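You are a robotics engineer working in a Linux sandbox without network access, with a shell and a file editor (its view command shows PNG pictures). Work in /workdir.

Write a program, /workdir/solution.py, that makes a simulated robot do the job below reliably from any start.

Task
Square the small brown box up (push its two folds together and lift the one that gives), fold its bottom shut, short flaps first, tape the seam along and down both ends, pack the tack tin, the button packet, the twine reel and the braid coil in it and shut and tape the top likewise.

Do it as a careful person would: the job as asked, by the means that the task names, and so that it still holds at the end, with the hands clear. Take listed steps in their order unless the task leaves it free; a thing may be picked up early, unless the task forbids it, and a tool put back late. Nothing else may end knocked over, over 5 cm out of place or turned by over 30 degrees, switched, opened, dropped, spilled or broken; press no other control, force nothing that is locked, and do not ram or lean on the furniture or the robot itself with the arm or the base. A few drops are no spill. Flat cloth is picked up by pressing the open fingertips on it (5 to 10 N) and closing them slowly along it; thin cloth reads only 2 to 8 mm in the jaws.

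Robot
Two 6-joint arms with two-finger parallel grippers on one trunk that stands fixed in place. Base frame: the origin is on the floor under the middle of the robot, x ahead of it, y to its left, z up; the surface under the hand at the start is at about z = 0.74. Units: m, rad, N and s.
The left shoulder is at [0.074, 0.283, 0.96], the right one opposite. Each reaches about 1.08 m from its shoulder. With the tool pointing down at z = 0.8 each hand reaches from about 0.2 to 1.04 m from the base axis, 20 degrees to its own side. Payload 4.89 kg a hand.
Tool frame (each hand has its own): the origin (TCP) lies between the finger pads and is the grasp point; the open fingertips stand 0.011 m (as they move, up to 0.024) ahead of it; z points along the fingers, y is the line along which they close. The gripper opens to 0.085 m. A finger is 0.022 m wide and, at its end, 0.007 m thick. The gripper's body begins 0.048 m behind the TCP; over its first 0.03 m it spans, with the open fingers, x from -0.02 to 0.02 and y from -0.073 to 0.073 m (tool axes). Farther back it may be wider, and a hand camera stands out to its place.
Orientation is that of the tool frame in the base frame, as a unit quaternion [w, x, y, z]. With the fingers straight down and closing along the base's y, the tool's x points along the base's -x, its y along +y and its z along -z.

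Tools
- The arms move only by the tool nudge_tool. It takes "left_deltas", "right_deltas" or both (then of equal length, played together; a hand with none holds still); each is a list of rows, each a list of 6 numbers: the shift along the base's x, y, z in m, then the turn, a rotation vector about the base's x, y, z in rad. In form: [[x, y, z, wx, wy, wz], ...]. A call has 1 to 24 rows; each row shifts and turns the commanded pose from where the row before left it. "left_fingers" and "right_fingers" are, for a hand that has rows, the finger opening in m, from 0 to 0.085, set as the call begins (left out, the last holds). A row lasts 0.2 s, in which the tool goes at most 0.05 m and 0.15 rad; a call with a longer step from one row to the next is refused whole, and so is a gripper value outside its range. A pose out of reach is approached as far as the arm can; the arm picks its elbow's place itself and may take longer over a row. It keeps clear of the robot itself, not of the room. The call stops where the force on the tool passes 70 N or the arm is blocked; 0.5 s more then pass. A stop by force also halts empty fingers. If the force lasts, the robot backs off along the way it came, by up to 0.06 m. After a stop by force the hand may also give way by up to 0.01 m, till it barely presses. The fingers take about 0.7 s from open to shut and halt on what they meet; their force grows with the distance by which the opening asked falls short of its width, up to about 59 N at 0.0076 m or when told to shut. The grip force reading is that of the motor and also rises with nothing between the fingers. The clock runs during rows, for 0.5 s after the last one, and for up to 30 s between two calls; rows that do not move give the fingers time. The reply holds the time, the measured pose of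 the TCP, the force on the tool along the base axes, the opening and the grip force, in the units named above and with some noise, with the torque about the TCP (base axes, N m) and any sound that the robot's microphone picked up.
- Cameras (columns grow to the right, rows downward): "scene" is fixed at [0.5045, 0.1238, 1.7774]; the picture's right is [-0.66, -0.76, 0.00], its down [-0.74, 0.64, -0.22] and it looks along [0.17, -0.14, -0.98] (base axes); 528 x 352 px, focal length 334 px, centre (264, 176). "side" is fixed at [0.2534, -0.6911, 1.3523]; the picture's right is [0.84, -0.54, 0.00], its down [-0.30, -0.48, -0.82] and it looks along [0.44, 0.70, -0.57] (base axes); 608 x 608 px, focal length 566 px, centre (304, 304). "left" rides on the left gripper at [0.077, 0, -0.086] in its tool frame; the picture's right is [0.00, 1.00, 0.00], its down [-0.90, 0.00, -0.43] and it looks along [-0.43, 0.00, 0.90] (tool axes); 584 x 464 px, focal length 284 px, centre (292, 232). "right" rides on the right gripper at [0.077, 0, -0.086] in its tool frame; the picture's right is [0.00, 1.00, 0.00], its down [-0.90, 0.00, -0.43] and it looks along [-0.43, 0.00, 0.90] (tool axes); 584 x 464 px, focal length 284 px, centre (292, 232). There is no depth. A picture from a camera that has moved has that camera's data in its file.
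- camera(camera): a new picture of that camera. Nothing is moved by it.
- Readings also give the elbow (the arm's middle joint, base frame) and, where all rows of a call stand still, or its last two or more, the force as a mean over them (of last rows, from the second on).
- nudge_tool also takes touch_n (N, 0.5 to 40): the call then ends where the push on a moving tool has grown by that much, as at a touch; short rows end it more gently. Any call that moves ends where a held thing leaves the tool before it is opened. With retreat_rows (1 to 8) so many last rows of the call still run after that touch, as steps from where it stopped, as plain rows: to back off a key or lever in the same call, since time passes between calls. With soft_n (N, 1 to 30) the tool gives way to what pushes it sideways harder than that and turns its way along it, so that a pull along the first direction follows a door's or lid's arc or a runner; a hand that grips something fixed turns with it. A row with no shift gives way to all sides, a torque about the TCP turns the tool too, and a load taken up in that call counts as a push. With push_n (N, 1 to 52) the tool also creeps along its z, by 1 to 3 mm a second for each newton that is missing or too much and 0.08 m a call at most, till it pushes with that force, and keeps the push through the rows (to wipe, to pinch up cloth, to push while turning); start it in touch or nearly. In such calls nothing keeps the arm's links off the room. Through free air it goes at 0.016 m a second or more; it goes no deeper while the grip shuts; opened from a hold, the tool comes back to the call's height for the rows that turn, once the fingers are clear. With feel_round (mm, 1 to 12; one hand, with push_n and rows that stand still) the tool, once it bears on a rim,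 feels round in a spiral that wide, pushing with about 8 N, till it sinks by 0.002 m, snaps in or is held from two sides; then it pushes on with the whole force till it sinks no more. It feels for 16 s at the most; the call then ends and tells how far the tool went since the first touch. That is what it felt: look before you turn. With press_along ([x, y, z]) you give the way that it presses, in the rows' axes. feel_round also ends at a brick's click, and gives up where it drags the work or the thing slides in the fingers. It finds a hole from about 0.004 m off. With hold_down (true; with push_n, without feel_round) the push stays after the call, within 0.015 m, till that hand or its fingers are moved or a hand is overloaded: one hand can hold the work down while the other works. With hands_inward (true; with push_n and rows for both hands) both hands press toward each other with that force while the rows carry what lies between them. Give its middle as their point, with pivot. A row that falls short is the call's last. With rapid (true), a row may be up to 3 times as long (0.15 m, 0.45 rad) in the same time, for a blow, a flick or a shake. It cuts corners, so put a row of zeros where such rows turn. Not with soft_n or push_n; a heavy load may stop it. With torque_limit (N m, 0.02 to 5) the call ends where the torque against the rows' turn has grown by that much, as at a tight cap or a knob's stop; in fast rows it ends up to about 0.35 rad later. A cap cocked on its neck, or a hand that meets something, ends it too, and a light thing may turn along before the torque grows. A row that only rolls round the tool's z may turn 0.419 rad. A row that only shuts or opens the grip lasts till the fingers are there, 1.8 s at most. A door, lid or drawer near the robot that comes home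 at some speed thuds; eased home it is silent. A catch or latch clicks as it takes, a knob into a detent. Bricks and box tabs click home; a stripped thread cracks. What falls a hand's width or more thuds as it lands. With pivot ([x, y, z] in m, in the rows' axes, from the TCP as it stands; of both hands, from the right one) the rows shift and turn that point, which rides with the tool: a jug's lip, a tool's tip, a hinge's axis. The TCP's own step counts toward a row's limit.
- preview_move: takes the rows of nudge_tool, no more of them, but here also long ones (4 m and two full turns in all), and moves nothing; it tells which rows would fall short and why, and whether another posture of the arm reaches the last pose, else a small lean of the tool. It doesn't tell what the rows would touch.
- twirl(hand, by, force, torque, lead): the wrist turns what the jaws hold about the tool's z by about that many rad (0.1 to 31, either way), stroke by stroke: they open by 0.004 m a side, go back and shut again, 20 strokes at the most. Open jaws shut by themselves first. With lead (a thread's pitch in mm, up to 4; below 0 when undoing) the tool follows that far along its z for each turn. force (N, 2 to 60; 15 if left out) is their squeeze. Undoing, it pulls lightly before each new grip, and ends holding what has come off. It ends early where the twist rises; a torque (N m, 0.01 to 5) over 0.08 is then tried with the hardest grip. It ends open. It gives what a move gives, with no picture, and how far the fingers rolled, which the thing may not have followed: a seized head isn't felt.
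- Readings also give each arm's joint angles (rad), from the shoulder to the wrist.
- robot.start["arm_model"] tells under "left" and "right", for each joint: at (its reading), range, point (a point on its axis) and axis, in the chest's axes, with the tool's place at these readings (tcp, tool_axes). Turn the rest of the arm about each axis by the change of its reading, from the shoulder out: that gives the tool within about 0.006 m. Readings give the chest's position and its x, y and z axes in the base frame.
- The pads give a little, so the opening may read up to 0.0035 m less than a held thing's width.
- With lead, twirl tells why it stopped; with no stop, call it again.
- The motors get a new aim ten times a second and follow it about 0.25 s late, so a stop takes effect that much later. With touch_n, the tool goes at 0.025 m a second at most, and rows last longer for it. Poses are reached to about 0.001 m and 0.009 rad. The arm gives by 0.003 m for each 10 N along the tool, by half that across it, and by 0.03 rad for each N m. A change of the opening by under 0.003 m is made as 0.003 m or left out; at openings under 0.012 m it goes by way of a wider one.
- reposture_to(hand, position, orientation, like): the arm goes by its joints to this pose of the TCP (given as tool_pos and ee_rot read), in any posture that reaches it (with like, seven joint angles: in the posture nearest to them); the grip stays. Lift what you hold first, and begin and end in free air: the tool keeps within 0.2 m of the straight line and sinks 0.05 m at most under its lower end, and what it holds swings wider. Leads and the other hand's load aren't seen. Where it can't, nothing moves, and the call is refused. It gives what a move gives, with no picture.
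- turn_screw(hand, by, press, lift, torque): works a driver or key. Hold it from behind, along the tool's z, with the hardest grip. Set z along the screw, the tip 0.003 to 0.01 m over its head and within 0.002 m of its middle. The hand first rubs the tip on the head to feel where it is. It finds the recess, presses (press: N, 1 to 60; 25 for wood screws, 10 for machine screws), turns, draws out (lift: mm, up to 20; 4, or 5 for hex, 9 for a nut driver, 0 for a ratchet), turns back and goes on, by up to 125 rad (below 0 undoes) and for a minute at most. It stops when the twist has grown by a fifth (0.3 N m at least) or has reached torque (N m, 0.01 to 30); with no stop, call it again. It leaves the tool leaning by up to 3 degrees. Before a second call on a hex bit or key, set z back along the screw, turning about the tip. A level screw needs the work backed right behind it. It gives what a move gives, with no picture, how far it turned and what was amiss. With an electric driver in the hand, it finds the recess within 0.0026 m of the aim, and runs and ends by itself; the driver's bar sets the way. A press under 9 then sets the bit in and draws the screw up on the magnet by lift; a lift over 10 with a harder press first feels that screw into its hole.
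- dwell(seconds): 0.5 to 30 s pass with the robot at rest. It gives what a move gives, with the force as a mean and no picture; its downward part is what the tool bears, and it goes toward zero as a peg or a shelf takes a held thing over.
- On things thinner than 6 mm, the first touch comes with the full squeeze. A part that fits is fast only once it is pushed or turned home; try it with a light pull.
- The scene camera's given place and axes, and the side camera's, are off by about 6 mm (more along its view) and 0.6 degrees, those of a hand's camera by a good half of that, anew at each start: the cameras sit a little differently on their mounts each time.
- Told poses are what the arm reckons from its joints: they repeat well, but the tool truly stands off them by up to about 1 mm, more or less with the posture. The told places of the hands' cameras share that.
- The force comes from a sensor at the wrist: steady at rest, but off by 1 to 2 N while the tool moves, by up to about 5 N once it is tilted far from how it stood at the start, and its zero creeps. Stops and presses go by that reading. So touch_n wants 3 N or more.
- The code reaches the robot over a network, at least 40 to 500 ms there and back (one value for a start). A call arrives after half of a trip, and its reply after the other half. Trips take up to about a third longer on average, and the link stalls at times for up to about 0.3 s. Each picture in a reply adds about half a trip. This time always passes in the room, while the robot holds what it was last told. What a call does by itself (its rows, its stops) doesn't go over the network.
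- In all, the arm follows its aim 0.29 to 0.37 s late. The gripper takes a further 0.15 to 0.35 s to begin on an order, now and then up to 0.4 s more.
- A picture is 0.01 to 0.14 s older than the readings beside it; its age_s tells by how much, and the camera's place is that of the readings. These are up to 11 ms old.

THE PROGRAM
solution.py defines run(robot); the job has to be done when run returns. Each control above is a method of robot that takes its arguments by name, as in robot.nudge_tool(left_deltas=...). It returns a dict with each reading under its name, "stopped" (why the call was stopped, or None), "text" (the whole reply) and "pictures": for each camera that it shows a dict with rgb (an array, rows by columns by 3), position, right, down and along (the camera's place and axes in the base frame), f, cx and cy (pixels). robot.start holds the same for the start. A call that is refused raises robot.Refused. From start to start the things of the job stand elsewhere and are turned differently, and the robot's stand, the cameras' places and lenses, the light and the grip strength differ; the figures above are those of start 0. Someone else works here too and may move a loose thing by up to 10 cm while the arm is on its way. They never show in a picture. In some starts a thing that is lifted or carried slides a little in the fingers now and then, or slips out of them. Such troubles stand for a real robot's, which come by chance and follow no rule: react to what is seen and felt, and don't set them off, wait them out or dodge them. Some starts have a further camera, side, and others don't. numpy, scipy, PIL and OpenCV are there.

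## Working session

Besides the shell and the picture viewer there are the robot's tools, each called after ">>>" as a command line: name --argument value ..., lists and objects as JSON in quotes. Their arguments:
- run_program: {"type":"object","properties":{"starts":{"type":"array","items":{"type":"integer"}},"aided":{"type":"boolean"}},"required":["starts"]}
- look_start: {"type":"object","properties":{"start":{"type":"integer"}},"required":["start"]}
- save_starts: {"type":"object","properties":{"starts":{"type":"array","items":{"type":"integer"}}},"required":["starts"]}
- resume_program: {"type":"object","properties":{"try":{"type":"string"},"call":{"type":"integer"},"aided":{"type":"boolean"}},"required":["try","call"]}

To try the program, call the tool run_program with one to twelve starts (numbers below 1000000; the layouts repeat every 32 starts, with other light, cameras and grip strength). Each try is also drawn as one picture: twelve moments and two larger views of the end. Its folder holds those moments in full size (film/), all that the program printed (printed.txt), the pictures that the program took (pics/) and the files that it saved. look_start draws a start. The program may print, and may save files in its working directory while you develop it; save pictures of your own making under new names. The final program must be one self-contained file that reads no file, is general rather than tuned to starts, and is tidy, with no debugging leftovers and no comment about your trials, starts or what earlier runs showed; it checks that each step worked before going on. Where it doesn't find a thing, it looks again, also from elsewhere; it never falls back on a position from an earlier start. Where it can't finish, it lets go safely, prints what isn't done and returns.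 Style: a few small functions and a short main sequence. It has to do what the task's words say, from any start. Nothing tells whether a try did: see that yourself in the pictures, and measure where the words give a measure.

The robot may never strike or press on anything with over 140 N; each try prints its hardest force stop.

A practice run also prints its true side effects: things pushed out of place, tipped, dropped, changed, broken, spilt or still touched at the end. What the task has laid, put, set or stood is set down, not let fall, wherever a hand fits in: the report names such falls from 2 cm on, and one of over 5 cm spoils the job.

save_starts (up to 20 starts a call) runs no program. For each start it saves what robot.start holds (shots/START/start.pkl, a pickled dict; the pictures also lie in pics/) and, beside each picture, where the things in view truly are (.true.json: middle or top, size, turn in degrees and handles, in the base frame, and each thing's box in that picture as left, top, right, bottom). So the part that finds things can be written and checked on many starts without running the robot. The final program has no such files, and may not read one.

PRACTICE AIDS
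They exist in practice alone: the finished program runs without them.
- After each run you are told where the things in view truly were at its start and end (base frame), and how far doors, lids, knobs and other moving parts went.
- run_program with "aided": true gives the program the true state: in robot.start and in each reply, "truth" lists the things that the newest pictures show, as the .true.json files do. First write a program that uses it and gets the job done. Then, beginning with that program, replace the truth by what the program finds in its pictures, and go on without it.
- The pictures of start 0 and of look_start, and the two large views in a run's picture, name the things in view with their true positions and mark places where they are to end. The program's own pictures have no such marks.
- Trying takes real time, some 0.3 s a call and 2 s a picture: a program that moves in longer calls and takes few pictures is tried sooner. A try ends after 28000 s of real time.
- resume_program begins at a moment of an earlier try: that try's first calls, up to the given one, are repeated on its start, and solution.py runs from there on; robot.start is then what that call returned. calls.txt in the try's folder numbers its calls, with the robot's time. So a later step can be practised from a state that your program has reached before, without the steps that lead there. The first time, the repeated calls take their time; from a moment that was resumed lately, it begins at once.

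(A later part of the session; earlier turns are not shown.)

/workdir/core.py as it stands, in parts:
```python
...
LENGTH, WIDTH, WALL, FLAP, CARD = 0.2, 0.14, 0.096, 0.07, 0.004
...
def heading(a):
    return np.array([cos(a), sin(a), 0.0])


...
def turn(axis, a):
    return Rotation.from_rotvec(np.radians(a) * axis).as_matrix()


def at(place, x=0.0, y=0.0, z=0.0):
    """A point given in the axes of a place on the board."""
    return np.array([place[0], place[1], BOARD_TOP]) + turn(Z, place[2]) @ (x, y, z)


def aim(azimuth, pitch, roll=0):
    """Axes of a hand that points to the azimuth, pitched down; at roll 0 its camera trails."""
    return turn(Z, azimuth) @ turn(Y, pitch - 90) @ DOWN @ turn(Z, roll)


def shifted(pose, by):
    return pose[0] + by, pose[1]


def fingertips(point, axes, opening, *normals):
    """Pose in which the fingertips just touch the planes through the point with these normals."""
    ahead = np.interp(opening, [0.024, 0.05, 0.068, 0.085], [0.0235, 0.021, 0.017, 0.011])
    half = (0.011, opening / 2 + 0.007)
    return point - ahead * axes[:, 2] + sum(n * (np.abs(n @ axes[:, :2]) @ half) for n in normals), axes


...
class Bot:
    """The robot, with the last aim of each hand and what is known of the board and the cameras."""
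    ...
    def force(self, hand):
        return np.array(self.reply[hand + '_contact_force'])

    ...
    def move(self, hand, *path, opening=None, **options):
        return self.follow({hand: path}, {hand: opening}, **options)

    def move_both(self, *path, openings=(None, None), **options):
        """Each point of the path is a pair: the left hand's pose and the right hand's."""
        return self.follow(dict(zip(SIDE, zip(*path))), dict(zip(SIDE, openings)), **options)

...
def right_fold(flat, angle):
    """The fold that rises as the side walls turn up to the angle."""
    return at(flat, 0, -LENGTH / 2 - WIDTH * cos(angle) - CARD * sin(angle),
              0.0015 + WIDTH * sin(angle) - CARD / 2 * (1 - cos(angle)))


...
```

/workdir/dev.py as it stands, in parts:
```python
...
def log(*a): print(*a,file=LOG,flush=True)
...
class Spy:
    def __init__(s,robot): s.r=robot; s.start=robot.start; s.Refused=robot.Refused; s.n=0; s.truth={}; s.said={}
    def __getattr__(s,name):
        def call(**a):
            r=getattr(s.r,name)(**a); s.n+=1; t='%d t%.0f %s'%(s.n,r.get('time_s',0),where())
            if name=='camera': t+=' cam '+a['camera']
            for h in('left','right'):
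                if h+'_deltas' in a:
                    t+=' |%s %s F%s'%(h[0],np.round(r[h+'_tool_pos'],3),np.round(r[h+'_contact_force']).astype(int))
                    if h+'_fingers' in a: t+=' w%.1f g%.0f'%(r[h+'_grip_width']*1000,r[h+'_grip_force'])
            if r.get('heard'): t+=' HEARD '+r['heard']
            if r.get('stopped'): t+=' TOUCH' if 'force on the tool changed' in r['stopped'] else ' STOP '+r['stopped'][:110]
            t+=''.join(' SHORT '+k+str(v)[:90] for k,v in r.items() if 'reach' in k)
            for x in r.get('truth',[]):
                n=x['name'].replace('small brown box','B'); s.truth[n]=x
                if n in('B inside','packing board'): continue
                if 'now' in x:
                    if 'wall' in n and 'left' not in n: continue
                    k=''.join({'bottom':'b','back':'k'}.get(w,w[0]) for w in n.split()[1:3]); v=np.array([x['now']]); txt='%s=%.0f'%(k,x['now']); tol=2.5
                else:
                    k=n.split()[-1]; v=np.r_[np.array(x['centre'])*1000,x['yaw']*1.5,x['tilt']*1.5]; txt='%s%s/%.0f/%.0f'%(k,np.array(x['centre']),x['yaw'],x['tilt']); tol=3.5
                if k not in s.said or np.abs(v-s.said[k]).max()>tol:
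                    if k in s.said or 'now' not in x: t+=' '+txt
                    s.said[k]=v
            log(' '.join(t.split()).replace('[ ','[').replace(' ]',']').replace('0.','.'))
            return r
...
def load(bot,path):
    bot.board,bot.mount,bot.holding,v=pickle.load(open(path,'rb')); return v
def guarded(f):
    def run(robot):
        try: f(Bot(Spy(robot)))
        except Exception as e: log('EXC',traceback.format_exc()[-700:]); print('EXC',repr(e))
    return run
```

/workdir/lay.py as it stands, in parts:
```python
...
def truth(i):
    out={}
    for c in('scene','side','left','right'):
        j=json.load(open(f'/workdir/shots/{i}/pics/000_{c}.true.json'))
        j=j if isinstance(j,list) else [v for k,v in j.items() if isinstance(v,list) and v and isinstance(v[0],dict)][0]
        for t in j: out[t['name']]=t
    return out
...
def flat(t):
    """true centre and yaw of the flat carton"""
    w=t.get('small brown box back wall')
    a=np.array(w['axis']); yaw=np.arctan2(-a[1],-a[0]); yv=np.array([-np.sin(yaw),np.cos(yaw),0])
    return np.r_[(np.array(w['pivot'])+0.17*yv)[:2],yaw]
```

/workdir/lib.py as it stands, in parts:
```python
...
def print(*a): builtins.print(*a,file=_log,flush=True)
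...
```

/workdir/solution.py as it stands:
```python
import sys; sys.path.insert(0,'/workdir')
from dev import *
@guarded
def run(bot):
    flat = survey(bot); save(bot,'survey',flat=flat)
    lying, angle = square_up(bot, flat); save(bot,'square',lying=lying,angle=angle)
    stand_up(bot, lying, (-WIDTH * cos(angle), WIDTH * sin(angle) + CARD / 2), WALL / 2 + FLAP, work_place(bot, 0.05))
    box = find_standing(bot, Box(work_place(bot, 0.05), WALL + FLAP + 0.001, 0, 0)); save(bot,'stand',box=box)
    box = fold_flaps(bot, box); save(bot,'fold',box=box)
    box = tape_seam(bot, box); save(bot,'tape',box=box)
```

View /workdir/runs/029_start5/film.png

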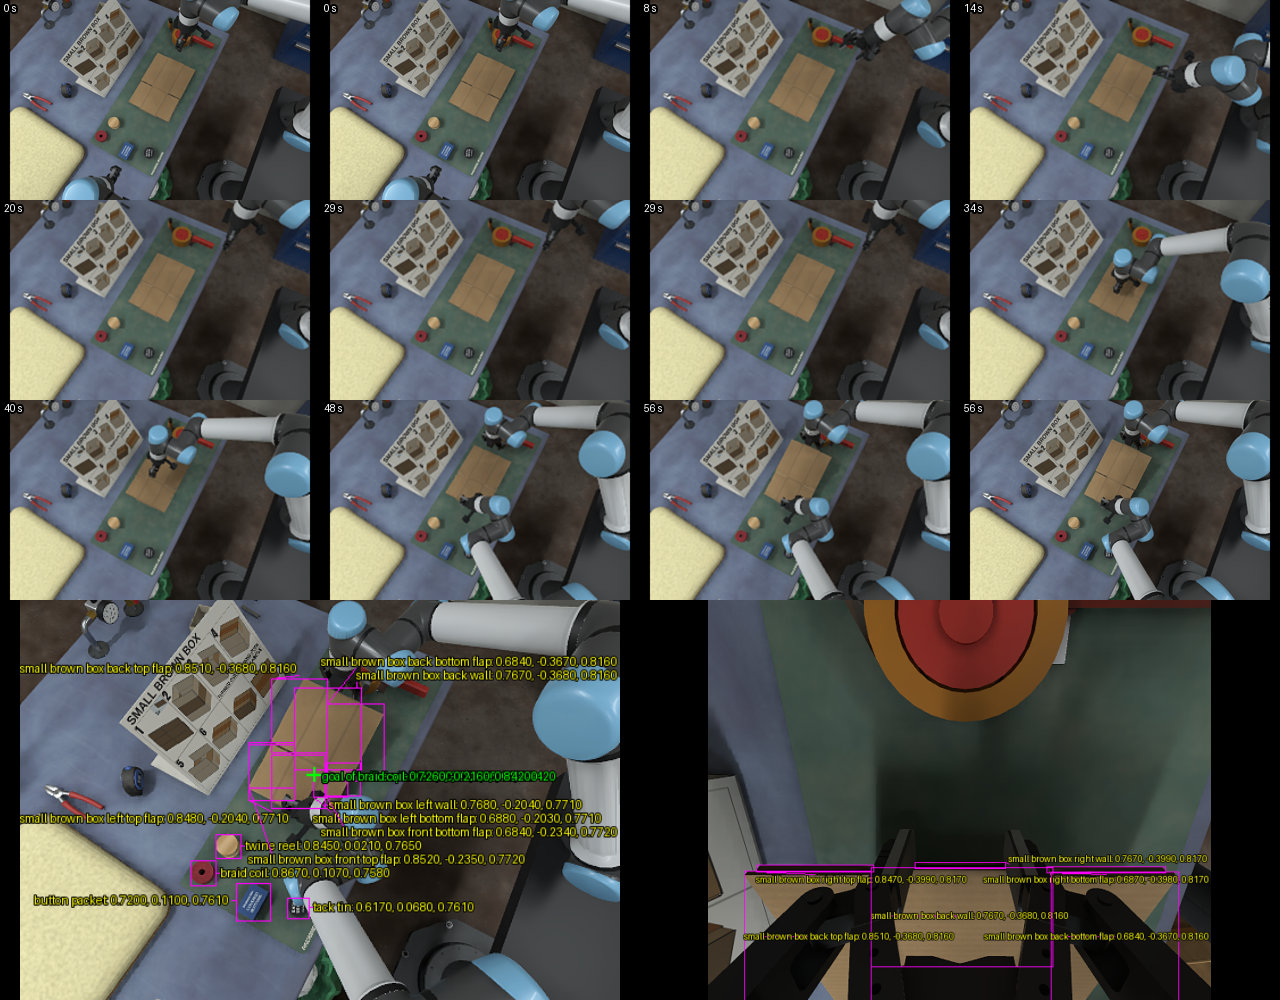

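```bash
cd /workdir && cat runs/015_start5/solution.py; cut -c1-220 runs/015_start5/log.txt | head -40
```

```text
import sys,os
sys.path.insert(0,'/workdir')
from lib import *
def run(robot):
    b=Bot(robot)
    z0=0.746; x=0.725; yl=-0.11; hy=-0.31
    def paddle(s,y,z,l):
        R=frame([0,-s*np.sin(D(l)),-np.cos(D(l))],[s,0,0]); return (A([x,y,z+max(0,0.022*np.sin(D(l)))])-R@[-0.011,0,0.021],R)
    def fold(a): a=D(a); return hy-0.14*np.cos(a)-0.004*np.sin(a),z0+0.0015+0.14*np.sin(a)-0.002*(1-np.cos(a))
    def hook(a,dy=0,dz=0):
        R=rv([D(15),0,0])@DOWN; y,z=fold(a)
        return (A([x,y+dy,z+dz])-R@[0,-0.0425,0.011],R)
    def rp(a,pre):
        y,z=fold(a); return paddle(-1,y+pre,z,np.interp(a,[0,20,50],[-10,-10,0]))
    b.go(left=[paddle(1,yl+0.008,z0+0.1,-2),paddle(1,yl+0.008,z0+0.0015,-2)],right=[paddle(-1,-0.46,z0+0.1,-10),rp(0,-0.01)],lf=0.05,rf=0.05,hold=1)
    pre=0.016
    b.go(left=paddle(1,yl-pre,z0+0.0015,-2),right=rp(0,pre),step=0.005,hold=1); summ(b)
    a0=0
    for a1,k in ((8,1),(20,0.7),(35,0.3),(50,0.1)):
        b.go(left=paddle(1,yl-pre*k+0.004*np.sin(D(a1)),z0+0.0015,-2),right=[rp(a,pre*k) for a in np.linspace(a0,a1,5)[1:]],tag=str(a1)); a0=a1; summ(b)
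    b.go(left=[paddle(1,yl+0.003,z0+0.0015,l) for l in (10,20,30,35)]); summ(b)
    b.go(right=[rp(a,0.002) for a in np.linspace(50,92,8)[1:]],hold=1); summ(b)
    b.go(right=[rp(a,0) for a in np.linspace(92,36,8)[1:]]+[rp(36,-0.02)],hold=1); summ(b)
    b.go(right=[hook(38,-0.02,0.06),hook(38,-0.015,-0.002)],rf=0.085,hold=1); summ(b)
    b.go(right=[hook(a) for a in np.linspace(38,90,9)],hold=1); summ(b)
    b.go(right=hook(90,-0.003,-0.012),push_n=9,press_along=[0,0,-1],hold_down=True,hold=8); summ(b); print(b.last['text'][-300:])
    b.go(left=[paddle(1,yl+0.03,z0+0.0015,35)],step=0.005,hold=5); summ(b); b.log('')
    b.go(left=[paddle(1,yl+0.04,z0+0.05,35),paddle(1,yl+0.2,z0+0.22,0)]); summ(b); b.log('')
    b.sync(); p,R=b.pose('right'); p=p-[0,0,0.002]
    arc=lambda a:(p+[0,-0.14*np.cos(D(a)),0.14*(np.sin(D(a))-1)],R)
    a0=90
    for a1 in (100,115,130,145):
        b.go(right=[arc(a) for a in np.linspace(a0,a1,5)[1:]],hold=2,tag=str(a1)); a0=a1; summ(b)
    b.cam('side')
    for a1 in (130,115,100):
        b.go(right=[(arc(a)[0]+[0,0,0.004],R) for a in np.linspace(a0,a1,5)[1:]],hold=2,tag=str(a1)); a0=a1; summ(b)
    b.go(right=(arc(100)[0]+[0,-0.03,0.03],R),hold=2); summ(b)
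    b.go(right=(arc(100)[0]+[0,-0.08,0.12],R),hold=12); summ(b)
    b.cam('side')
t=4.2  | l p=[ 0.725  -0.0916  0.7692] err=[0.  0.1 0.3]/0.003 F=[0.1 0.1 0.3] w=0.0504 g=0 | r p=[ 0.7252 -0.4664  0.7705] err=[0.2 0.8 0.4]/0.004 F=[-0.4 -0.8  0.7] w=0.0504 g=0
t=6.3  | l p=[ 0.7282 -0.0993  0.7697] err=[ 3.2 16.4  0.8]/0.042 F=[-4.7 45.4  7.7] w=0.0508 g=2 | r p=[ 0.7257 -0.4567  0.7721] err=[  0.7 -15.5   2. ]/0.034 F=[  1.4 -46.5   1.1] w=0.0504 g=0
   TR   lw=2.7 kw=177.3 lb=0.0 lt=0.0 kt=0.0 kb=0.0 fb=0.0 ft=0.0 | B [0.727, -0.209, 0.748] yaw -90.0 tilt 0 | in [0.685, -0.209, 0.819] -90.0
t=7.9 8 | l p=[ 0.7283 -0.0988  0.7696] err=[ 3.3 16.4  0.7]/0.039 F=[-3.1 45.2  7. ] w=0.0508 g=2 | r p=[ 0.7256 -0.4542  0.7931] err=[  0.6 -13.8   3.5]/0.032 F=[ -0.3 -41.3   5.8] w=0.0504 g=0
   TR   lw=11.3 kw=168.7 lb=0.0 lt=0.0 kt=0.0 kb=0.0 fb=0.0 ft=0.0 | B [0.727, -0.209, 0.748] yaw -90.0 tilt 0 | in [0.685, -0.209, 0.819] -90.0
t=9.4 20 | l p=[ 0.7277 -0.0991  0.7693] err=[ 2.7 10.5  0.4]/0.023 F=[ 1.  28.   4.3] w=0.0504 g=1 | r p=[ 0.726  -0.4465  0.8216] err=[ 1.  -7.6  3.7]/0.024 F=[ -0.4 -22.8   7.1] w=0.0504 g=0
   TR   lw=23.6 lb=0.0 kw=156.4 lt=0.0 kt=0.0 kb=0.0 fb=0.0 ft=0.0 | B [0.727, -0.21, 0.748] yaw -90.0 tilt 0 | in [0.685, -0.21, 0.819] -90.0
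t=11.0 35 | l p=[ 0.7257 -0.0993  0.7694] err=[0.7 2.9 0.5]/0.007 F=[0.4 7.7 0.1] w=0.0504 g=1 | r p=[ 0.7257 -0.433   0.8514] err=[ 0.7 -1.7  2.1]/0.006 F=[ 0.6 -8.7  2.7] w=0.0504 g=0
   TR   lw=38.0 lb=0.0 lt=0.0 kw=142.0 kt=0.0 kb=0.0 fb=0.1 ft=0.0 | B [0.726, -0.211, 0.748] yaw -90.0 tilt 0 | in [0.683, -0.211, 0.819] -90.0
t=12.6 50 | l p=[ 0.7251 -0.0971  0.7687] err=[ 0.1  1.2 -0.2]/0.005 F=[-0.5  3.8 -0.5] w=0.0504 g=0 | r p=[ 0.7255 -0.4125  0.8756] err=[ 0.5 -0.   0.6]/0.007 F=[ 0.5 -4.4  0.8] w=0.0504 g=0
   TR   lw=49.9 lb=0.0 lt=0.0 kw=130.1 fb=0.1 ft=0.0 kt=0.0 kb=0.0 | B [0.725, -0.21, 0.749] yaw -90.0 tilt 1 | in [0.683, -0.209, 0.821] -90.0
t=14.7  | l p=[ 0.7248 -0.0854  0.7712] err=[-0.2  0.5  0.2]/0.002 F=[ 1.2  1.  -2.3] w=0.0504 g=0
   TR   lw=50.8 lb=0.0 lt=0.0 kw=129.2 kt=0.0 kb=0.0 fb=0.1 ft=0.0 | B [0.725, -0.206, 0.756] yaw -90.0 tilt 2 | in [0.683, -0.209, 0.828] -90.0
t=17.1  | r p=[ 0.7249 -0.3178  0.9072] err=[-0.1  0.3  0.9]/0.006 F=[ 0.6 -2.4  0.2] w=0.0504 g=0
   TR   lw=95.4 lb=0.0 lt=0.0 kw=84.6 kt=0.0 kb=0.0 fb=0.1 ft=0.0 | B [0.725, -0.207, 0.755] yaw -90.0 tilt 4 | in [0.683, -0.212, 0.826] -90.0
t=19.6  | r p=[ 0.7251 -0.4548  0.8511] err=[ 0.1  0.1 -0.1]/0.003 F=[-0.2  0.1  0.1] w=0.0504 g=0
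   TR   lw=38.0 lb=0.0 lt=0.0 kw=142.0 fb=0.1 ft=0.0 kt=0.0 kb=0.0 | B [0.725, -0.207, 0.753] yaw -90.0 tilt 3 | in [0.683, -0.211, 0.824] -90.0
t=23.6  | r p=[ 0.7257 -0.3985  0.8535] err=[0.7 1.1 0.6]/0.006 F=[-0.3  0.1 -0.6] w=0.0852 g=0
   TR   kw=142.2 lw=37.8 kt=0.0 kb=0.0 lb=0.0 lt=0.0 fb=0.1 ft=0.0 | B [0.725, -0.208, 0.752] yaw -90.0 tilt 2 | in [0.683, -0.211, 0.824] -90.0
t=26.4  | r p=[ 0.725  -0.2752  0.9074] err=[0.  0.6 0.3]/0.006 F=[-0.4 -0.2  0. ] w=0.0852 g=0
   TR   lw=37.5 kw=142.5 lb=0.0 lt=0.0 kb=0.0 kt=0.0 fb=0.0 ft=0.0 | B [0.725, -0.208, 0.748] yaw -90.0 tilt 0 | in [0.683, -0.208, 0.819] -90.0
t=28.9  | r p=[ 0.7254 -0.2778  0.8631] err=[  0.4   1.  -32. ]/0.006 F=[-0.3  0.3  0.2] w=0.0852 g=0
   TR   kw=142.5 lw=37.5 kt=0.0 kb=0.0 lb=0.0 lt=0.0 fb=0.0 ft=0.0 | B [0.725, -0.208, 0.748] yaw -90.0 tilt 0 | in [0.683, -0.208, 0.819] -90.0
ght_grip_force: 0.1
right_joint angles: [-0.082, 0.576, 0.0, 1.581, 2.129, 1.309, -0.086]
right_elbow: [0.2911, -0.4319, 1.3171]
right joints allow a turn about the tool's z of: [3.142, -2.967]
chest position: [-0.0001, -0.0001, 0.9599]
chest axes: [[1.0, 0.0, 0.0], [0.0, 1.0, 0.0], [0.0, 0.0, 1.0]]
t=31.9  | l p=[ 0.7248 -0.0586  0.7708] err=[-0.2  0.3 -0.2]/0.002 F=[ 0.8 -1.2 -1.2] w=0.0504 g=0
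   TR   kw=149.4 kt=0.0 kb=0.0 lw=30.6 lb=0.0 lt=0.0 ft=0.0 fb=0.0 | B [0.725, -0.208, 0.748] yaw -90.0 tilt 0 | in [0.683, -0.208, 0.819] -90.0
t=31.9  | l p=[ 0.7248 -0.0586  0.7708] err=[-0.2  0.3 -0.2]/0.002 F=[ 0.8 -1.2 -1.2] w=0.0504 g=0 | r p=[ 0.7253 -0.2781  0.8475] err=[  0.3   0.7 -47.6]/0.006 F=[0.1 0.  0.1] w=0.0852 g=0
t=34.2  | l p=[0.7244 0.1016 0.9878] err=[-0.6  0.6  0.8]/0.006 F=[ 0.  -0.2 -0.2] w=0.0504 g=0
   TR   kw=149.4 kt=0.0 kb=0.0 lw=30.6 ft=0.0 fb=0.0 lt=0.0 lb=0.0 | B [0.725, -0.208, 0.748] yaw -90.0 tilt 0 | in [0.683, -0.208, 0.819] -90.0
t=34.2  | l p=[0.7244 0.1016 0.9878] err=[-0.6  0.6  0.8]/0.006 F=[ 0.  -0.2 -0.2] w=0.0504 g=0 | r p=[ 0.7253 -0.2781  0.8476] err=[  0.3   0.7 -47.5]/0.006 F=[ 0.2  0.6 -0.1] w=0.0852 g=0
t=36.2 100 | r p=[ 0.7255 -0.2536  0.8441] err=[0.2 0.2 0.6]/0.000 F=[-0.3 -0.2 -0.3] w=0.0852 g=0
   TR   kw=151.0 lw=29.0 kt=0.0 kb=0.0 lt=0.0 lb=0.0 ft=0.0 fb=0.0 | B [0.725, -0.207, 0.748] yaw -90.0 tilt 0 | in [0.683, -0.207, 0.819] -90.0
t=38.1 115 | r p=[ 0.7248 -0.2186  0.8328] err=[-0.5  0.3  0.3]/0.000 F=[-0.1 -0.1  0.2] w=0.0852 g=0
   TR   lw=23.9 lb=0.0 lt=0.0 kw=156.1 fb=0.0 ft=0.0 kb=0.0 kt=0.0 | B [0.725, -0.205, 0.748] yaw -90.0 tilt 0 | in [0.683, -0.205, 0.819] -90.0
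t=40.1 130 | r p=[ 0.7251 -0.1885  0.8134] err=[-0.2 -0.4  0.6]/0.000 F=[ 0.3 -0.4  0.5] w=0.0852 g=0
```

```bash
cd /workdir && for i in 006 007 008 009 010 011 013 014; do echo "=== $i"; sed -n '5,16p' runs/${i}_start5/solution.py | cut -c1-190; grep -o 'lw=[0-9.]*' runs/${i}_start5/log.txt | tr '\n' ' '; echo; done 2>/dev/null | head -120
```

```text
=== 006
    b=Bot(robot); summ(b)
    p0,RR=b.pose('right'); p0=A([0.7256,-0.4515,0.769]); b.cmd['right']=(p0,RR)
    def at(a): return p0+[0,0.14*(1-np.cos(D(a))),0.14*np.sin(D(a))]
    a0=0
    for a1 in (10,20,40,60,80,90):
        b.go(right=[(at(a),RR) for a in np.arange(a0+2.5,a1+1,2.5)],hold=2,tag=str(a1)); a0=a1; summ(b); print(b.F('left'))
    b.cam('side')
    p=b.pose('right')[0]
    b.go(right=(p+[0,-0.03,0],RR),step=0.005,hold=2); summ(b)
    b.go(right=(p+[0,-0.07,0],RR),step=0.005,hold=2); summ(b)
    b.go(right=(p+[0,-0.12,0],RR),step=0.005,hold=2); summ(b)
    b.last=robot.dwell(seconds=10); summ(b)
lw=2 lw=2 lw=2 lw=2 lw=2 lw=2 lw=2 lw=2 lw=2 lw=2 lw=2 
=== 007
    b=Bot(robot); summ(b)
    c=A([0.725,-0.21,0]); z0=0.746
    RL=frame([0,0,-1],[1,0,0])
    RR=frame([0,0,-1],[-1,0,0])
    pl=c+[0,0.1+0.018,z0+0.0225]; pr=c+[0,-0.24-0.018,z0+0.0225]
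    b.go(left=[(pl+[0,0,0.1],RL),(pl,RL)],right=[(pr+[0,0,0.1],RR),(pr,RR)],lf=0.05,rf=0.05)
    pl=pl-[0,0.006,0]; pr=pr+[0,0.006,0]
    for i in range(9):
        pl=pl-[0,0.002,0]; pr=pr+[0,0.002,0]
        b.go(left=(pl,RL),right=(pr,RR),hold=2); summ(b)
        if b.F('right')[1]<-45: break
    for i in range(6):
lw=2.0 lw=2.0 lw=2.0 lw=2.0 lw=2.0 lw=2.0 lw=2.0 lw=2.5 lw=2.8 lw=2.8 lw=3.7 lw=4.6 lw=5.5 lw=6.4 lw=7.5 lw=8.3 
=== 008
    b=Bot(robot); summ(b)
    RL=frame([0,0,-1],[1,0,0])
    RR=frame([0,0,-1],[-1,0,0])
    def at(a,pre=0): a=D(a); return A([0.725,-0.31-0.14*np.cos(a)-0.004*np.sin(a)-0.011+pre,0.75+0.14*np.sin(a)-0.004*np.cos(a)+0.018])
    # commanded poses as the earlier calls left them
    b.cmd['left']=(A([0.725,-0.116,0.7685]),RL); b.cmd['right']=(A([0.725,-0.4428,0.7805]),RR)
    pl=A([0.725,-0.099,0.7685])
    b.go(left=(pl-[0,0.003,0],RL),right=(at(12,0.003),RR),step=0.003,hold=2); summ(b)
    a0=12
    for a1 in (20,30,50):
        b.go(left=(pl+[0,0.003*np.sin(D(a1)),0],RL),right=[(at(a),RR) for a in np.linspace(a0,a1,5)[1:]],hold=2,tag=str(a1)); a0=a1; summ(b)
    def leftp(l,h,y):
lw=8.3 lw=11.6 lw=5.7 lw=5.7 lw=47.5 lw=52.8 lw=72.3 lw=91.9 lw=81.4 lw=70.8 lw=60.8 lw=44.0 lw=37.2 lw=91.1 
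=== 009
    b=Bot(robot)
    G0=A([0.8695,-0.655,0.775]); gp=A([-0.178,0.033,0.003]); gR=DOWN
    def hand(p,R): return (p+R@gp,R@gR)
    p,R=hand(G0,np.eye(3))
    b.go(right=[(p+[0,0,0.1],R),(p,R)],rf=0.055)
    b.go(rf=0.0,hold=5)
    b.go(right=(p+[0,0,0.2],R),hold=3); print(b.last['right_wrist_torque'])
    t=az(45+90); s=A([0.78,-0.36,0.759+0.012])
    RL=aim(-70,40,180)
    b.go(right=[hand(s+[0,0,0.08],gunR(t,20))],left=(A([0.74,-0.15,0.83]),RL),lf=0.085,hold=3); print(b.last['right_wrist_torque'],b.last['right_joint angles'],b.last['left_joint angles'])
    b.go(left=(A([0.74,-0.15,0.76]),RL),touch_n=15,step=0.005)
    b.go(left=(b.pose('left')[0]-[0,0,0.004],RL),hold=2)

=== 010
    x=T(b).get('red tape gun'); print('   GUN',x and {k:v for k,v in x.items() if k in('centre','yaw','tilt','foot_top_z','handles')},'tq',b.last['right_wrist_torque'])
def run(robot):
    b=Bot(robot)
    G0=A([0.8695,-0.655,0.775]); gp=A([-0.178,0.033,0.003]); gR=DOWN
    def hand(p,R): return (p+R@gp,R@gR)
    p,R=hand(G0,np.eye(3))
    b.go(right=[(p+[0,0,0.1],R),(p,R)],rf=0.055,left=look_from([0.66,-0.25,0.93],[0.74,-0.62,0.82],[1,0,0]),hold=3); gun(b)
    b.go(rf=0.0,hold=3); gun(b)
    for h in (0.005,0.01,0.02,0.04,0.06,0.09,0.12):
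        b.go(right=(p+[0,0,h],R),step=0.005,hold=3); gun(b)
        if h in(0.02,0.06,0.12): b.cam('left')
    b.last=robot.dwell(seconds=10); gun(b); b.cam('left')

=== 011
    b=Bot(robot)
    gp=A([-0.178,0.033,0.003]); gR=DOWN
    def hand(p,R): return (p+R@gp,R@gR)
    t=az(45+90); s=A([0.78,-0.38,0.759+0.012])
    RL=aim(-100,50,180)
    b.go(left=(A([0.74,-0.15,0.86]),RL),lf=0.085)
    b.go(right=(b.pose('right')[0]+[0,0,0.1],None),step=0.02)
    b.go(right=[hand(s+[0,0,0.08],gunR(t,30))],hold=3,step=0.02,turn=0.08); print(b.last['right_wrist_torque'],b.last['right_joint angles'],b.last['left_joint angles'])
    b.go(left=(A([0.74,-0.15,0.76]),RL),touch_n=15,step=0.005)
    b.go(left=(b.pose('left')[0]-[0,0,0.006],RL),hold=2); gun(b)
    b.cam('left')
    b.go(right=hand(s+[0,0,-0.01],gunR(t,30)),touch_n=4,step=0.005); print(b.last['text'])

=== 013
    b=Bot(robot); summ(b)
    c=A([0.725,-0.21,0]); z0=0.746; hy=-0.31
    RL=frame([0,0,-1],[1,0,0])
    def hook(p,be):
        R=rv([D(be),0,0])@DOWN
        return (A(p)-R@[0,-0.0425,0.011],R)
    def at(a,pre=0,dz=0): a=D(a); return A([0.725,hy-0.14*np.cos(a)-0.004*np.sin(a)+pre,0.7495+0.14*np.sin(a)-0.002*(1-np.cos(a))+dz])
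    pl=c+[0,0.1+0.018,z0+0.0225]; pr=A([0.725,-0.457,0.7495])
    b.go(left=[(pl+[0,0,0.1],RL),(pl,RL)],right=[hook(pr+[0,0,0.1],15),hook(pr,15)],lf=0.05,rf=0.085,hold=1)
    pl=pl-[0,0.006,0]; pr=pr+[0,0.006,0]
    for i in range(9):
        pl=pl-[0,0.003,0]; pr=pr+[0,0.003,0]
lw=2.0 lw=2.0 lw=2.0 lw=2.0 lw=2.0 lw=2.0 lw=2.0 lw=2.0 lw=2.0 lw=2.0 lw=2.0 lw=2.0 lw=2.0 lw=50.5 lw=70.5 lw=91.4 lw=89.8 lw=89.2 lw=41.0 lw=41.0 lw=41.0 lw=36.5 lw=23.7 lw=24.7 lw=24.7 lw=24.7 lw=24.7 lw=24.7 
=== 014
    b=Bot(robot); b.log=lambda *a:0
    z0=0.746
    def paddle(s,y,z,l):
        R=frame([0,-s*np.sin(D(l)),-np.cos(D(l))],[s,0,0]); return (A([0.725,y,z+max(0,0.022*np.sin(D(l)))])-R@[-0.011,0,0.021],R)
    b.go(left=[paddle(1,-0.1,z0+0.1,0)],right=[paddle(-1,-0.46,z0+0.1,0)],lf=0.05,rf=0.05,hold=1)
    for ll,lr in ((0,0),(0,-8),(5,-8),(-5,-8),(5,0),(0,-16),(0,5)):
        b.go(left=paddle(1,-0.104,z0+0.0015,ll),right=paddle(-1,-0.456,z0+0.0015,lr),hold=1)
        for ov in (0.005,0.009,0.015):
            e=0.006*np.tan(D(max(0,-lr))); el=0.006*np.tan(D(max(0,-ll)))
            b.go(left=paddle(1,-0.11-ov+el,z0+0.0015,ll),right=paddle(-1,-0.45+ov-e,z0+0.0015,lr),step=0.005,hold=1)
            t0=T(b)['B left wall']['now']
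            b.go(right=paddle(-1,-0.45+ov-e,z0+0.0135,lr),step=0.003,hold=1)
```

```bash
cd /workdir && sed -n '16,30p' runs/014_start5/solution.py | cut -c1-250; cat runs/014_start5/printed.txt | cut -c1-200 | head -40; echo; cut -c1-200 runs/007_start5/log.txt | grep -v '^   TR' | sed -n '6,16p'; grep -o 'lw=[0-9.]*' runs/007_start5/log.txt | tr '\n' ' '
```

```text
            b.go(right=paddle(-1,-0.45+ov-e,z0+0.0135,lr),step=0.003,hold=1)
            t=T(b); print(ll,lr,ov,'F',b.F('right'),'lw',t0,t['B left wall']['now'],'tilt',t['B']['tilt'],t['B']['centre'],t['B']['yaw'])
            b.go(right=paddle(-1,-0.45+ov-e,z0+0.0015,lr),step=0.004)
            b.go(left=paddle(1,-0.107,z0+0.0015,ll),right=paddle(-1,-0.453,z0+0.0015,lr),step=0.005,hold=1)

t=10.8  | l p=[ 0.726  -0.099   0.7688] err=[1.  9.  0.3]/0.023 F=[-1.5 23.8  2.9] w=0.0504 g=1 | r p=[ 0.7252 -0.4605  0.7695] err=[ 0.2 -8.5  1. ]/0.021 F=[  0.4 -25.4  -0.2] w=0.0504 g=0
t=12.2  | l p=[ 0.7267 -0.0994  0.7685] err=[ 1.7 10.6  0. ]/0.028 F=[-1.7 29.7  3.9] w=0.0504 g=0 | r p=[ 0.726  -0.4605  0.7698] err=[  1.  -10.5   1.3]/0.027 F=[  0.5 -32.2   0.3] w=0.0504 g=0
t=13.5  | l p=[ 0.727  -0.0995  0.7685] err=[ 2.  12.5  0. ]/0.031 F=[-2.3 34.2  4.3] w=0.0504 g=0 | r p=[ 0.7254 -0.4604  0.7704] err=[  0.4 -12.4   1.9]/0.030 F=[  0.9 -36.4   0.7] w=0.0504 g=0
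t=14.9  | l p=[ 0.7277 -0.0995  0.7685] err=[ 2.7 14.5  0. ]/0.037 F=[-2.9 39.9  4.5] w=0.0504 g=1 | r p=[ 0.7262 -0.4601  0.7711] err=[  1.2 -14.1   2.6]/0.035 F=[  1.4 -39.3   0.7] w=0.0504 g=0
t=16.2  | l p=[ 0.7278 -0.0996  0.7685] err=[ 2.8 16.4  0. ]/0.043 F=[-1.7 44.4  5.3] w=0.0504 g=1 | r p=[ 0.7261 -0.46    0.7712] err=[  1.1 -16.    2.7]/0.038 F=[  1.  -45.1   0.2] w=0.0504 g=0
t=17.6  | r p=[ 0.7259 -0.4599  0.7735] err=[  0.9 -16.1   3. ]/0.041 F=[  0.2 -45.4   0.9] w=0.0504 g=0
t=19.0  | r p=[ 0.7261 -0.4597  0.7755] err=[  1.1 -16.1   3. ]/0.041 F=[  1.4 -44.4   1.3] w=0.0504 g=0
t=20.3  | r p=[ 0.7258 -0.4596  0.7776] err=[  0.8 -16.2   3.1]/0.041 F=[  1.1 -44.8   1.9] w=0.0504 g=0
t=21.7  | r p=[ 0.7259 -0.4594  0.7799] err=[  0.9 -16.2   3.4]/0.041 F=[  0.9 -45.    2.2] w=0.0504 g=0
t=23.1  | r p=[ 0.7261 -0.4589  0.7825] err=[  1.1 -15.9   4. ]/0.039 F=[  0.7 -44.7   3.1] w=0.0504 g=1
t=24.4  | r p=[ 0.7259 -0.4585  0.7843] err=[  0.9 -15.7   3.8]/0.039 F=[  0.5 -44.    3.8] w=0.0504 g=0
lw=2.0 lw=2.0 lw=2.0 lw=2.0 lw=2.0 lw=2.0 lw=2.0 lw=2.5 lw=2.8 lw=2.8 lw=3.7 lw=4.6 lw=5.5 lw=6.4 lw=7.5 lw=8.3 
```

```bash
cd /workdir && cat runs/014_start5/printed.txt | wc; cat runs/014_start5/log.txt | cut -c1-200 | head -40; ls runs/014_start5
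```

```text
      0       0       0
0 0 0.005 F [  0.1 -16.   -0.2] lw 2.0 2.0 tilt 2 [0.726, -0.21, 0.751] -90.0
0 0 0.009 F [  0.2 -24.5  -0.4] lw 2.0 2.0 tilt 2 [0.727, -0.21, 0.752] -90.0
0 0 0.015 F [ -0.6 -37.9   2.5] lw 2.5 7.9 tilt 0 [0.727, -0.21, 0.748] -90.0
0 -8 0.005 F [ -0.2 -14.7  -0.4] lw 2.0 2.0 tilt 2 [0.726, -0.21, 0.751] -90.0
0 -8 0.009 F [ -0.1 -23.2   0.3] lw 2.0 7.1 tilt 0 [0.726, -0.21, 0.748] -90.0
0 -8 0.015 F [  0.6 -38.6   4.1] lw 2.4 7.6 tilt 0 [0.728, -0.21, 0.748] -90.0
5 -8 0.005 F [  0.2 -14.4  -0.2] lw 2.0 2.1 tilt 2 [0.726, -0.21, 0.751] -90.0
5 -8 0.009 F [ -0.1 -23.3   0.4] lw 2.0 2.1 tilt 2 [0.726, -0.21, 0.751] -90.0
5 -8 0.015 F [  0.9 -37.7   1.1] lw 2.0 2.1 tilt 2 [0.728, -0.209, 0.751] -91.0
-5 -8 0.005 F [ -0.2 -15.4  -0.6] lw 2.0 2.0 tilt 2 [0.726, -0.21, 0.751] -90.0
-5 -8 0.009 F [  0.6 -23.5   0.1] lw 2.0 2.0 tilt 2 [0.727, -0.21, 0.751] -90.0
-5 -8 0.015 F [  0.5 -38.2   3.2] lw 2.6 7.9 tilt 0 [0.729, -0.21, 0.748] -90.0
5 0 0.005 F [ -0.1 -14.8  -0.9] lw 2.0 2.0 tilt 2 [0.727, -0.21, 0.751] -90.0
5 0 0.009 F [ -0.1 -23.9   0.5] lw 2.0 2.0 tilt 2 [0.728, -0.21, 0.751] -90.0
5 0 0.015 F [ -0.1 -38.4   0. ] lw 2.0 2.1 tilt 2 [0.728, -0.209, 0.752] -90.0
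0 -16 0.005 F [ -0.6 -16.8   0.7] lw 2.0 2.0 tilt 2 [0.728, -0.209, 0.751] -90.0
0 -16 0.009 F [  0.2 -23.7   0.7] lw 2.0 7.3 tilt 0 [0.728, -0.21, 0.748] -90.0
0 -16 0.015 F [ -0.9 -40.2   3.4] lw 2.0 7.7 tilt 0 [0.729, -0.209, 0.748] -90.0
0 5 0.005 F [  0.3 -15.7  -0.9] lw 2.0 2.0 tilt 2 [0.729, -0.21, 0.751] -90.0
0 5 0.009 F [  0.4 -25.1  -0.3] lw 2.0 2.0 tilt 2 [0.729, -0.21, 0.752] -90.0
0 5 0.015 F [  0.5 -41.9   1. ] lw 2.0 2.0 tilt 2 [0.73, -0.21, 0.752] -90.0
calls.txt
film
film.png
log.txt
pics
printed.txt
solution.py
```

```bash
cd /workdir && python3 - <<'E'
s=open('dev.py').read()
s=s.replace("s.truth={}; s.said={}","s.truth={}; s.said={}; s.all=[]; s.quiet=False")
s=s.replace("            for x in r.get('truth',[]):","            s.all.append(r.get('truth',[]))\n            for x in r.get('truth',[]):")
s=s.replace("            log(' '.join(t.split())","            if not s.quiet: log(' '.join(t.split())")
s=s.replace("""        try: f(Bot(Spy(robot)))
        except Exception as e: log('EXC',traceback.format_exc()[-700:]); print('EXC',repr(e))""","""        spy=Spy(robot)
        try: f(Bot(spy))
        except Failed as e: log('EXC',repr(e)); print('EXC',repr(e))
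        except Exception as e: log('EXC',traceback.format_exc()[-700:]); print('EXC',repr(e))
        pickle.dump(spy.all,open('truths.pkl','wb'))""")
s=s.replace(".replace('0.','.'))",".replace(' 0.',' .').replace('[0.','[.').replace('-0.','-.'))")
open('dev.py','w').write(s)
E
cat > solution.py <<'E'
import sys; sys.path.insert(0,'/workdir')
from dev import *
@guarded
def run(bot):
    load(bot,'/workdir/runs/029_start5/ck_survey.pkl'); flat=np.array([0.7684,-0.2438,-0.15]); bot.robot.quiet=True
    def stop(squeeze,lean,gap,pitch=50):
        axes = turn(Z, flat[2]) @ turn(X, lean) @ aim(0, pitch, 90)
        return fingertips(at(flat, 0, LENGTH / 2 - squeeze, gap), axes, 0, heading(flat[2] + 90), Z)
    def paddle(angle, squeeze,lean):
        axes = turn(Z, flat[2]) @ turn(X, lean) @ aim(0, 90, -90)
        pose = fingertips(right_fold(flat, angle) + squeeze * heading(flat[2] + 90), axes, 0.05)
        return shifted(pose, 0.011 * axes[:, 0])
    log(stop(0,2,0)[1][:,2],paddle(0,0,-10)[1][:,2])
    beside=stop(-0.008,0,0.0015),paddle(0,-0.008,-10)
    bot.move_both(*[[shifted(p, h * Z) for p in beside] for h in (0.12, 0.03)], openings=(0, 0.05))
    for ll,gap,lr,pitch in [(2,.0015,-10,50),(0,.0015,-10,50),(-2,.0015,-10,50),(-4,.0015,-10,50),(6,.0015,-10,50),(0,.0035,-10,50),(0,.0055,-10,50),(0,-.001,-10,50),(0,.0015,-18,50),(0,.0015,-10,70),(0,.0015,-10,90)]:
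        bot.move_both([stop(-0.008,ll,gap,pitch),paddle(0,-0.008,lr)],step=0.01,rest=1)
        t='%s'%((ll,gap,lr,pitch),)
        for sq in (0.009,0.015,0.021):
            bot.move_both([stop(sq,ll,gap,pitch),paddle(0,sq,lr)],step=0.005,rest=1)
            a0=bot.robot.truth['B left wall']['now']
            bot.move('right',paddle(5,sq,lr),step=0.003,rest=1)
            t+=' | L%s R%s %.1f>%.1f'%(np.round(bot.force('left')[1:]).astype(int),np.round(bot.force('right')[1:]).astype(int),a0,bot.robot.truth['B left wall']['now'])
            bot.move('right',paddle(0,sq,lr),step=0.004)
            bot.move_both([stop(-0.004,ll,gap,pitch),paddle(0,-0.004,lr)],step=0.005,rest=1)
        log(t,bot.robot.truth['B left wall']['centre'])
E
```

```text
(no output)
```

>>> resume_program --try "029_start5" --call 22 --aided true

```text
start 5: the program ran to its end; ended at 302 s after 144 calls; force stops 0; side effects: trim carton left is still touched; picture: runs/030_start5/film.png
truly, at the start (base frame, m): small brown box middle [0.725, -0.21, 0.748], turned -90.0 degrees; tack tin middle [0.617, 0.068, 0.761], turned 115.0 degrees; small brown box inside top [0.683, -0.21, 0.819], turned -90.0 degrees; button packet middle [0.72, 0.11, 0.761], turned -90.0 degrees; twine reel middle [0.845, 0.021, 0.765], turned 82.0 degrees; braid coil middle [0.867, 0.107, 0.758], turned -62.0 degrees; small brown box back wall middle [0.725, -0.35, 0.757], turned to 178.0 degrees (shut 90.0, open 0.0); small brown box back bottom flap middle [0.641, -0.35, 0.757], turned to 0.0 degrees (shut 90.0, open 0.0); small brown box back top flap middle [0.809, -0.35, 0.757], turned to 0.0 degrees (shut 90.0, open 0.0); packing board middle [0.73, -0.28, 0.743], turned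 -90.0 degrees; red tape gun middle [0.728, -0.605, 0.775], turned 0.0 degrees; small brown box front bottom flap middle [0.641, -0.21, 0.748], turned to 0.0 degrees (shut 90.0, open 0.0); small brown box left wall middle [0.725, -0.18, 0.754], turned to 2.0 degrees (shut 90.0, open 0.0); small brown box left bottom flap middle [0.645, -0.18, 0.754], turned to 0.0 degrees (shut 90.0, open 0.0); small brown box front top flap middle [0.809, -0.21, 0.748], turned to 0.0 degrees (shut 90.0, open 0.0); small brown box left top flap middle [0.805, -0.18, 0.754], turned to 0.0 degrees (shut 90.0, open 0.0)
truly, at the end (base frame, m): small brown box middle [0.773, -0.207, 0.748], turned -87.0 degrees; tack tin middle [0.617, 0.068, 0.761], turned 115.0 degrees; small brown box inside top [0.731, -0.209, 0.819], turned -87.0 degrees; button packet middle [0.72, 0.11, 0.761], turned -90.0 degrees; twine reel middle [0.845, 0.021, 0.765], turned 82.0 degrees; braid coil middle [0.867, 0.107, 0.758], turned -62.0 degrees; small brown box left wall middle [0.771, -0.177, 0.754], turned to 2.0 degrees (shut 90.0, open 0.0); small brown box left bottom flap middle [0.691, -0.181, 0.754], turned to 0.0 degrees (shut 90.0, open 0.0); small brown box left top flap middle [0.851, -0.173, 0.754], turned to 0.0 degrees (shut 90.0, open 0.0); red tape gun middle [0.729, -0.605, 0.775], turned 0.0 degrees; small brown box front bottom flap middle [0.689, -0.211, 0.748], turned to 0.1 degrees (shut 90.0, open 0.0); small brown box front top flap middle [0.856, -0.203, 0.748], turned to 0.1 degrees (shut 90.0, open 0.0); small brown box right wall middle [0.78, -0.377, 0.75], turned to 2.0 degrees (shut 90.0, open 0.0); small brown box right bottom flap middle [0.7, -0.381, 0.75], turned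 to 0.0 degrees (shut 90.0, open 0.0); small brown box back wall middle [0.779, -0.347, 0.757], turned to 178.0 degrees (shut 90.0, open 0.0); small brown box right top flap middle [0.86, -0.373, 0.75], turned to -0.0 degrees (shut 90.0, open 0.0)
truly, parts that move: small brown box back wall turns from 90 (shut) to 0 (open) degrees: 178 at the start, 171.4 to 178 on the way, 178 at the end; small brown box back bottom flap turns from 90 (shut) to 0 (open) degrees: 0 at the start, 0 to 0 on the way, 0 at the end; small brown box back top flap turns from 90 (shut) to 0 (open) degrees: 0 at the start, 0 to 0 on the way, 0 at the end; small brown box front bottom flap turns from 90 (shut) to 0 (open) degrees: 0 at the start, 0 to 0.1 on the way, 0.1 at the end; small brown box left wall turns from 90 (shut) to 0 (open) degrees: 2 at the start, 2 to 8.6 on the way, 2 at the end; small brown box left bottom flap turns from 90 (shut) to 0 (open) degrees: 0 at the start, 0 to 0 on the way, 0 at the end; small brown box front top flap turns from 90 (shut) to 0 (open) degrees: 0 at the start, 0 to 0.1 on the way, 0.1 at the end; small brown box left top flap turns from 90 (shut) to 0 (open) degrees: 0 at the start, 0 to 0 on the way, 0 at the end
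```

```bash
cd /workdir && cat runs/030*/log.txt | cut -c1-200
```

```text
[ 0.643  0.025 -0.766] [-0.    -0.174 -0.985]
(2, 0.0015, -10, 50) | L[22  1] R[-22   0] 2.0>2.0 | L[36  3] R[-36   2] 2.0>2.0 | L[52  4] R[-52   2] 2.0>2.1 [0.765, -0.213, 0.754]
(0, 0.0015, -10, 50) | L[22  1] R[-21   0] 2.0>2.0 | L[36  2] R[-35   3] 2.4>8.1 | L[53  4] R[-51   5] 2.8>8.6 [0.766, -0.213, 0.754]
(-2, 0.0015, -10, 50) | L[21  3] R[-22  -1] 2.0>2.0 | L[36  4] R[-36   1] 2.0>2.1 | L[52  4] R[-51   2] 2.0>2.1 [0.765, -0.213, 0.754]
(-4, 0.0015, -10, 50) | L[20  1] R[-21   0] 2.0>2.0 | L[34  2] R[-35   1] 2.0>2.0 | L[50  4] R[-51   3] 2.0>2.1 [0.766, -0.213, 0.754]
(6, 0.0015, -10, 50) | L[19  1] R[-19   0] 2.0>2.0 | L[34  4] R[-35   1] 2.0>2.0 | L[51  5] R[-51   3] 2.0>2.1 [0.766, -0.213, 0.754]
(0, 0.0035, -10, 50) | L[3 3] R[-4 -1] 2.0>2.0 | L[3 4] R[-4  0] 2.0>2.0 | L[4 5] R[-4 -1] 2.0>2.0 [0.768, -0.178, 0.754]
(0, 0.0055, -10, 50) | L[0 0] R[-1  0] 2.0>2.0 | L[0 0] R[-1 -1] 2.0>2.0 | L[2 3] R[-2 -2] 2.0>2.0 [0.769, -0.192, 0.754]
(0, -0.001, -10, 50) | L[ 5 11] R[0 0] 2.0>2.0 | L[ 9 11] R[-11  -1] 2.0>2.0 | L[ 9 13] R[-12  -1] 2.0>2.0 [0.768, -0.177, 0.754]
(0, 0.0015, -18, 50) | L[4 8] R[-1  0] 2.0>2.0 | L[4 7] R[-1  0] 2.0>2.0 | L[6 9] R[-9 -1] 2.0>2.0 [0.769, -0.173, 0.754]
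(0, 0.0015, -10, 70) | L[5 9] R[-1  0] 2.0>2.0 | L[4 9] R[0 0] 2.0>2.0 | L[ 6 10] R[-5 -1] 2.0>2.0 [0.77, -0.175, 0.754]
(0, 0.0015, -10, 90) | L[ 6 12] R[-1  0] 2.0>2.0 | L[ 6 12] R[-1  0] 2.0>2.0 | L[ 6 11] R[-2  0] 2.0>2.0 [0.771, -0.177, 0.754]
```

```bash
cd /workdir && cat > solution.py <<'E'
import sys; sys.path.insert(0,'/workdir')
from dev import *
@guarded
def run(bot):
    load(bot,'/workdir/runs/029_start5/ck_survey.pkl'); flat=np.array([0.7684,-0.2438,-0.15]); bot.robot.quiet=True
    def stop(squeeze,lean,gap,pitch=50):
        axes = turn(Z, flat[2]) @ turn(X, lean) @ aim(0, pitch, 90)
        return fingertips(at(flat, 0, LENGTH / 2 - squeeze, gap), axes, 0, heading(flat[2] + 90), Z)
    def paddle(angle, squeeze,lean):
        axes = turn(Z, flat[2]) @ turn(X, lean) @ aim(0, 90, -90)
        pose = fingertips(right_fold(flat, angle) + squeeze * heading(flat[2] + 90), axes, 0.05)
        return shifted(pose, 0.011 * axes[:, 0])
    beside=stop(-0.02,0,0.0015),paddle(0,-0.012,-10)
    bot.move_both(*[[shifted(p, h * Z) for p in beside] for h in (0.12, 0.02)], openings=(0, 0.05))
    for pitch in (90,70,50):
        t='touch pitch %d'%pitch
        for g in (0.006,0.001,0,-0.001,-0.002,-0.003,-0.004,0.006):
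            bot.move('left',stop(-0.02,0,g,pitch),step=0.005,rest=2); t+=' %.0f:%.1f(%.1f)'%(g*1000,bot.force('left')[2],1000*(bot.pose('left')[0][2]-bot.aimed['left'][0][2]))
        log(t)
    t='right'
    for g in (0.001,0,-0.001,-0.002,-0.003,-0.004,0.006):
        bot.move('right',shifted(paddle(0,-0.012,-10),(g-0.0015)*Z),step=0.005,rest=2); t+=' %.0f:%.1f(%.1f)'%(g*1000,bot.force('right')[2],1000*(bot.pose('right')[0][2]-bot.aimed['right'][0][2]))
    log(t)
    for ll,gap,lr,pitch in [(l,g,-10,50) for g in (0.0005,-0.0005,-0.002) for l in (2,0,-2,-6)]:
        c=bot.robot.truth['B left wall']['centre']; flat[:2]=c[0],c[1]-0.03
        bot.move_both([stop(-0.008,ll,gap,pitch),paddle(0,-0.008,lr)],step=0.01,rest=1)
        t='%s'%((ll,gap,lr,pitch),)
        for sq in (0.009,0.016):
            bot.move_both([stop(sq,ll,gap,pitch),paddle(0,sq,lr)],step=0.005,rest=1)
            a0=bot.robot.truth['B left wall']['now']
            bot.move('right',paddle(5,sq,lr),step=0.003,rest=1)
            t+=' | L%s R%s %.1f>%.1f'%(np.round(bot.force('left')[1:]).astype(int),np.round(bot.force('right')[1:]).astype(int),a0,bot.robot.truth['B left wall']['now'])
            bot.move('right',paddle(0,sq,lr),step=0.004)
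            bot.move_both([stop(-0.004,ll,gap,pitch),paddle(0,-0.004,lr)],step=0.005,rest=1)
        log(t,bot.robot.truth['B left wall']['centre'])
E
```

```text
(no output)
```

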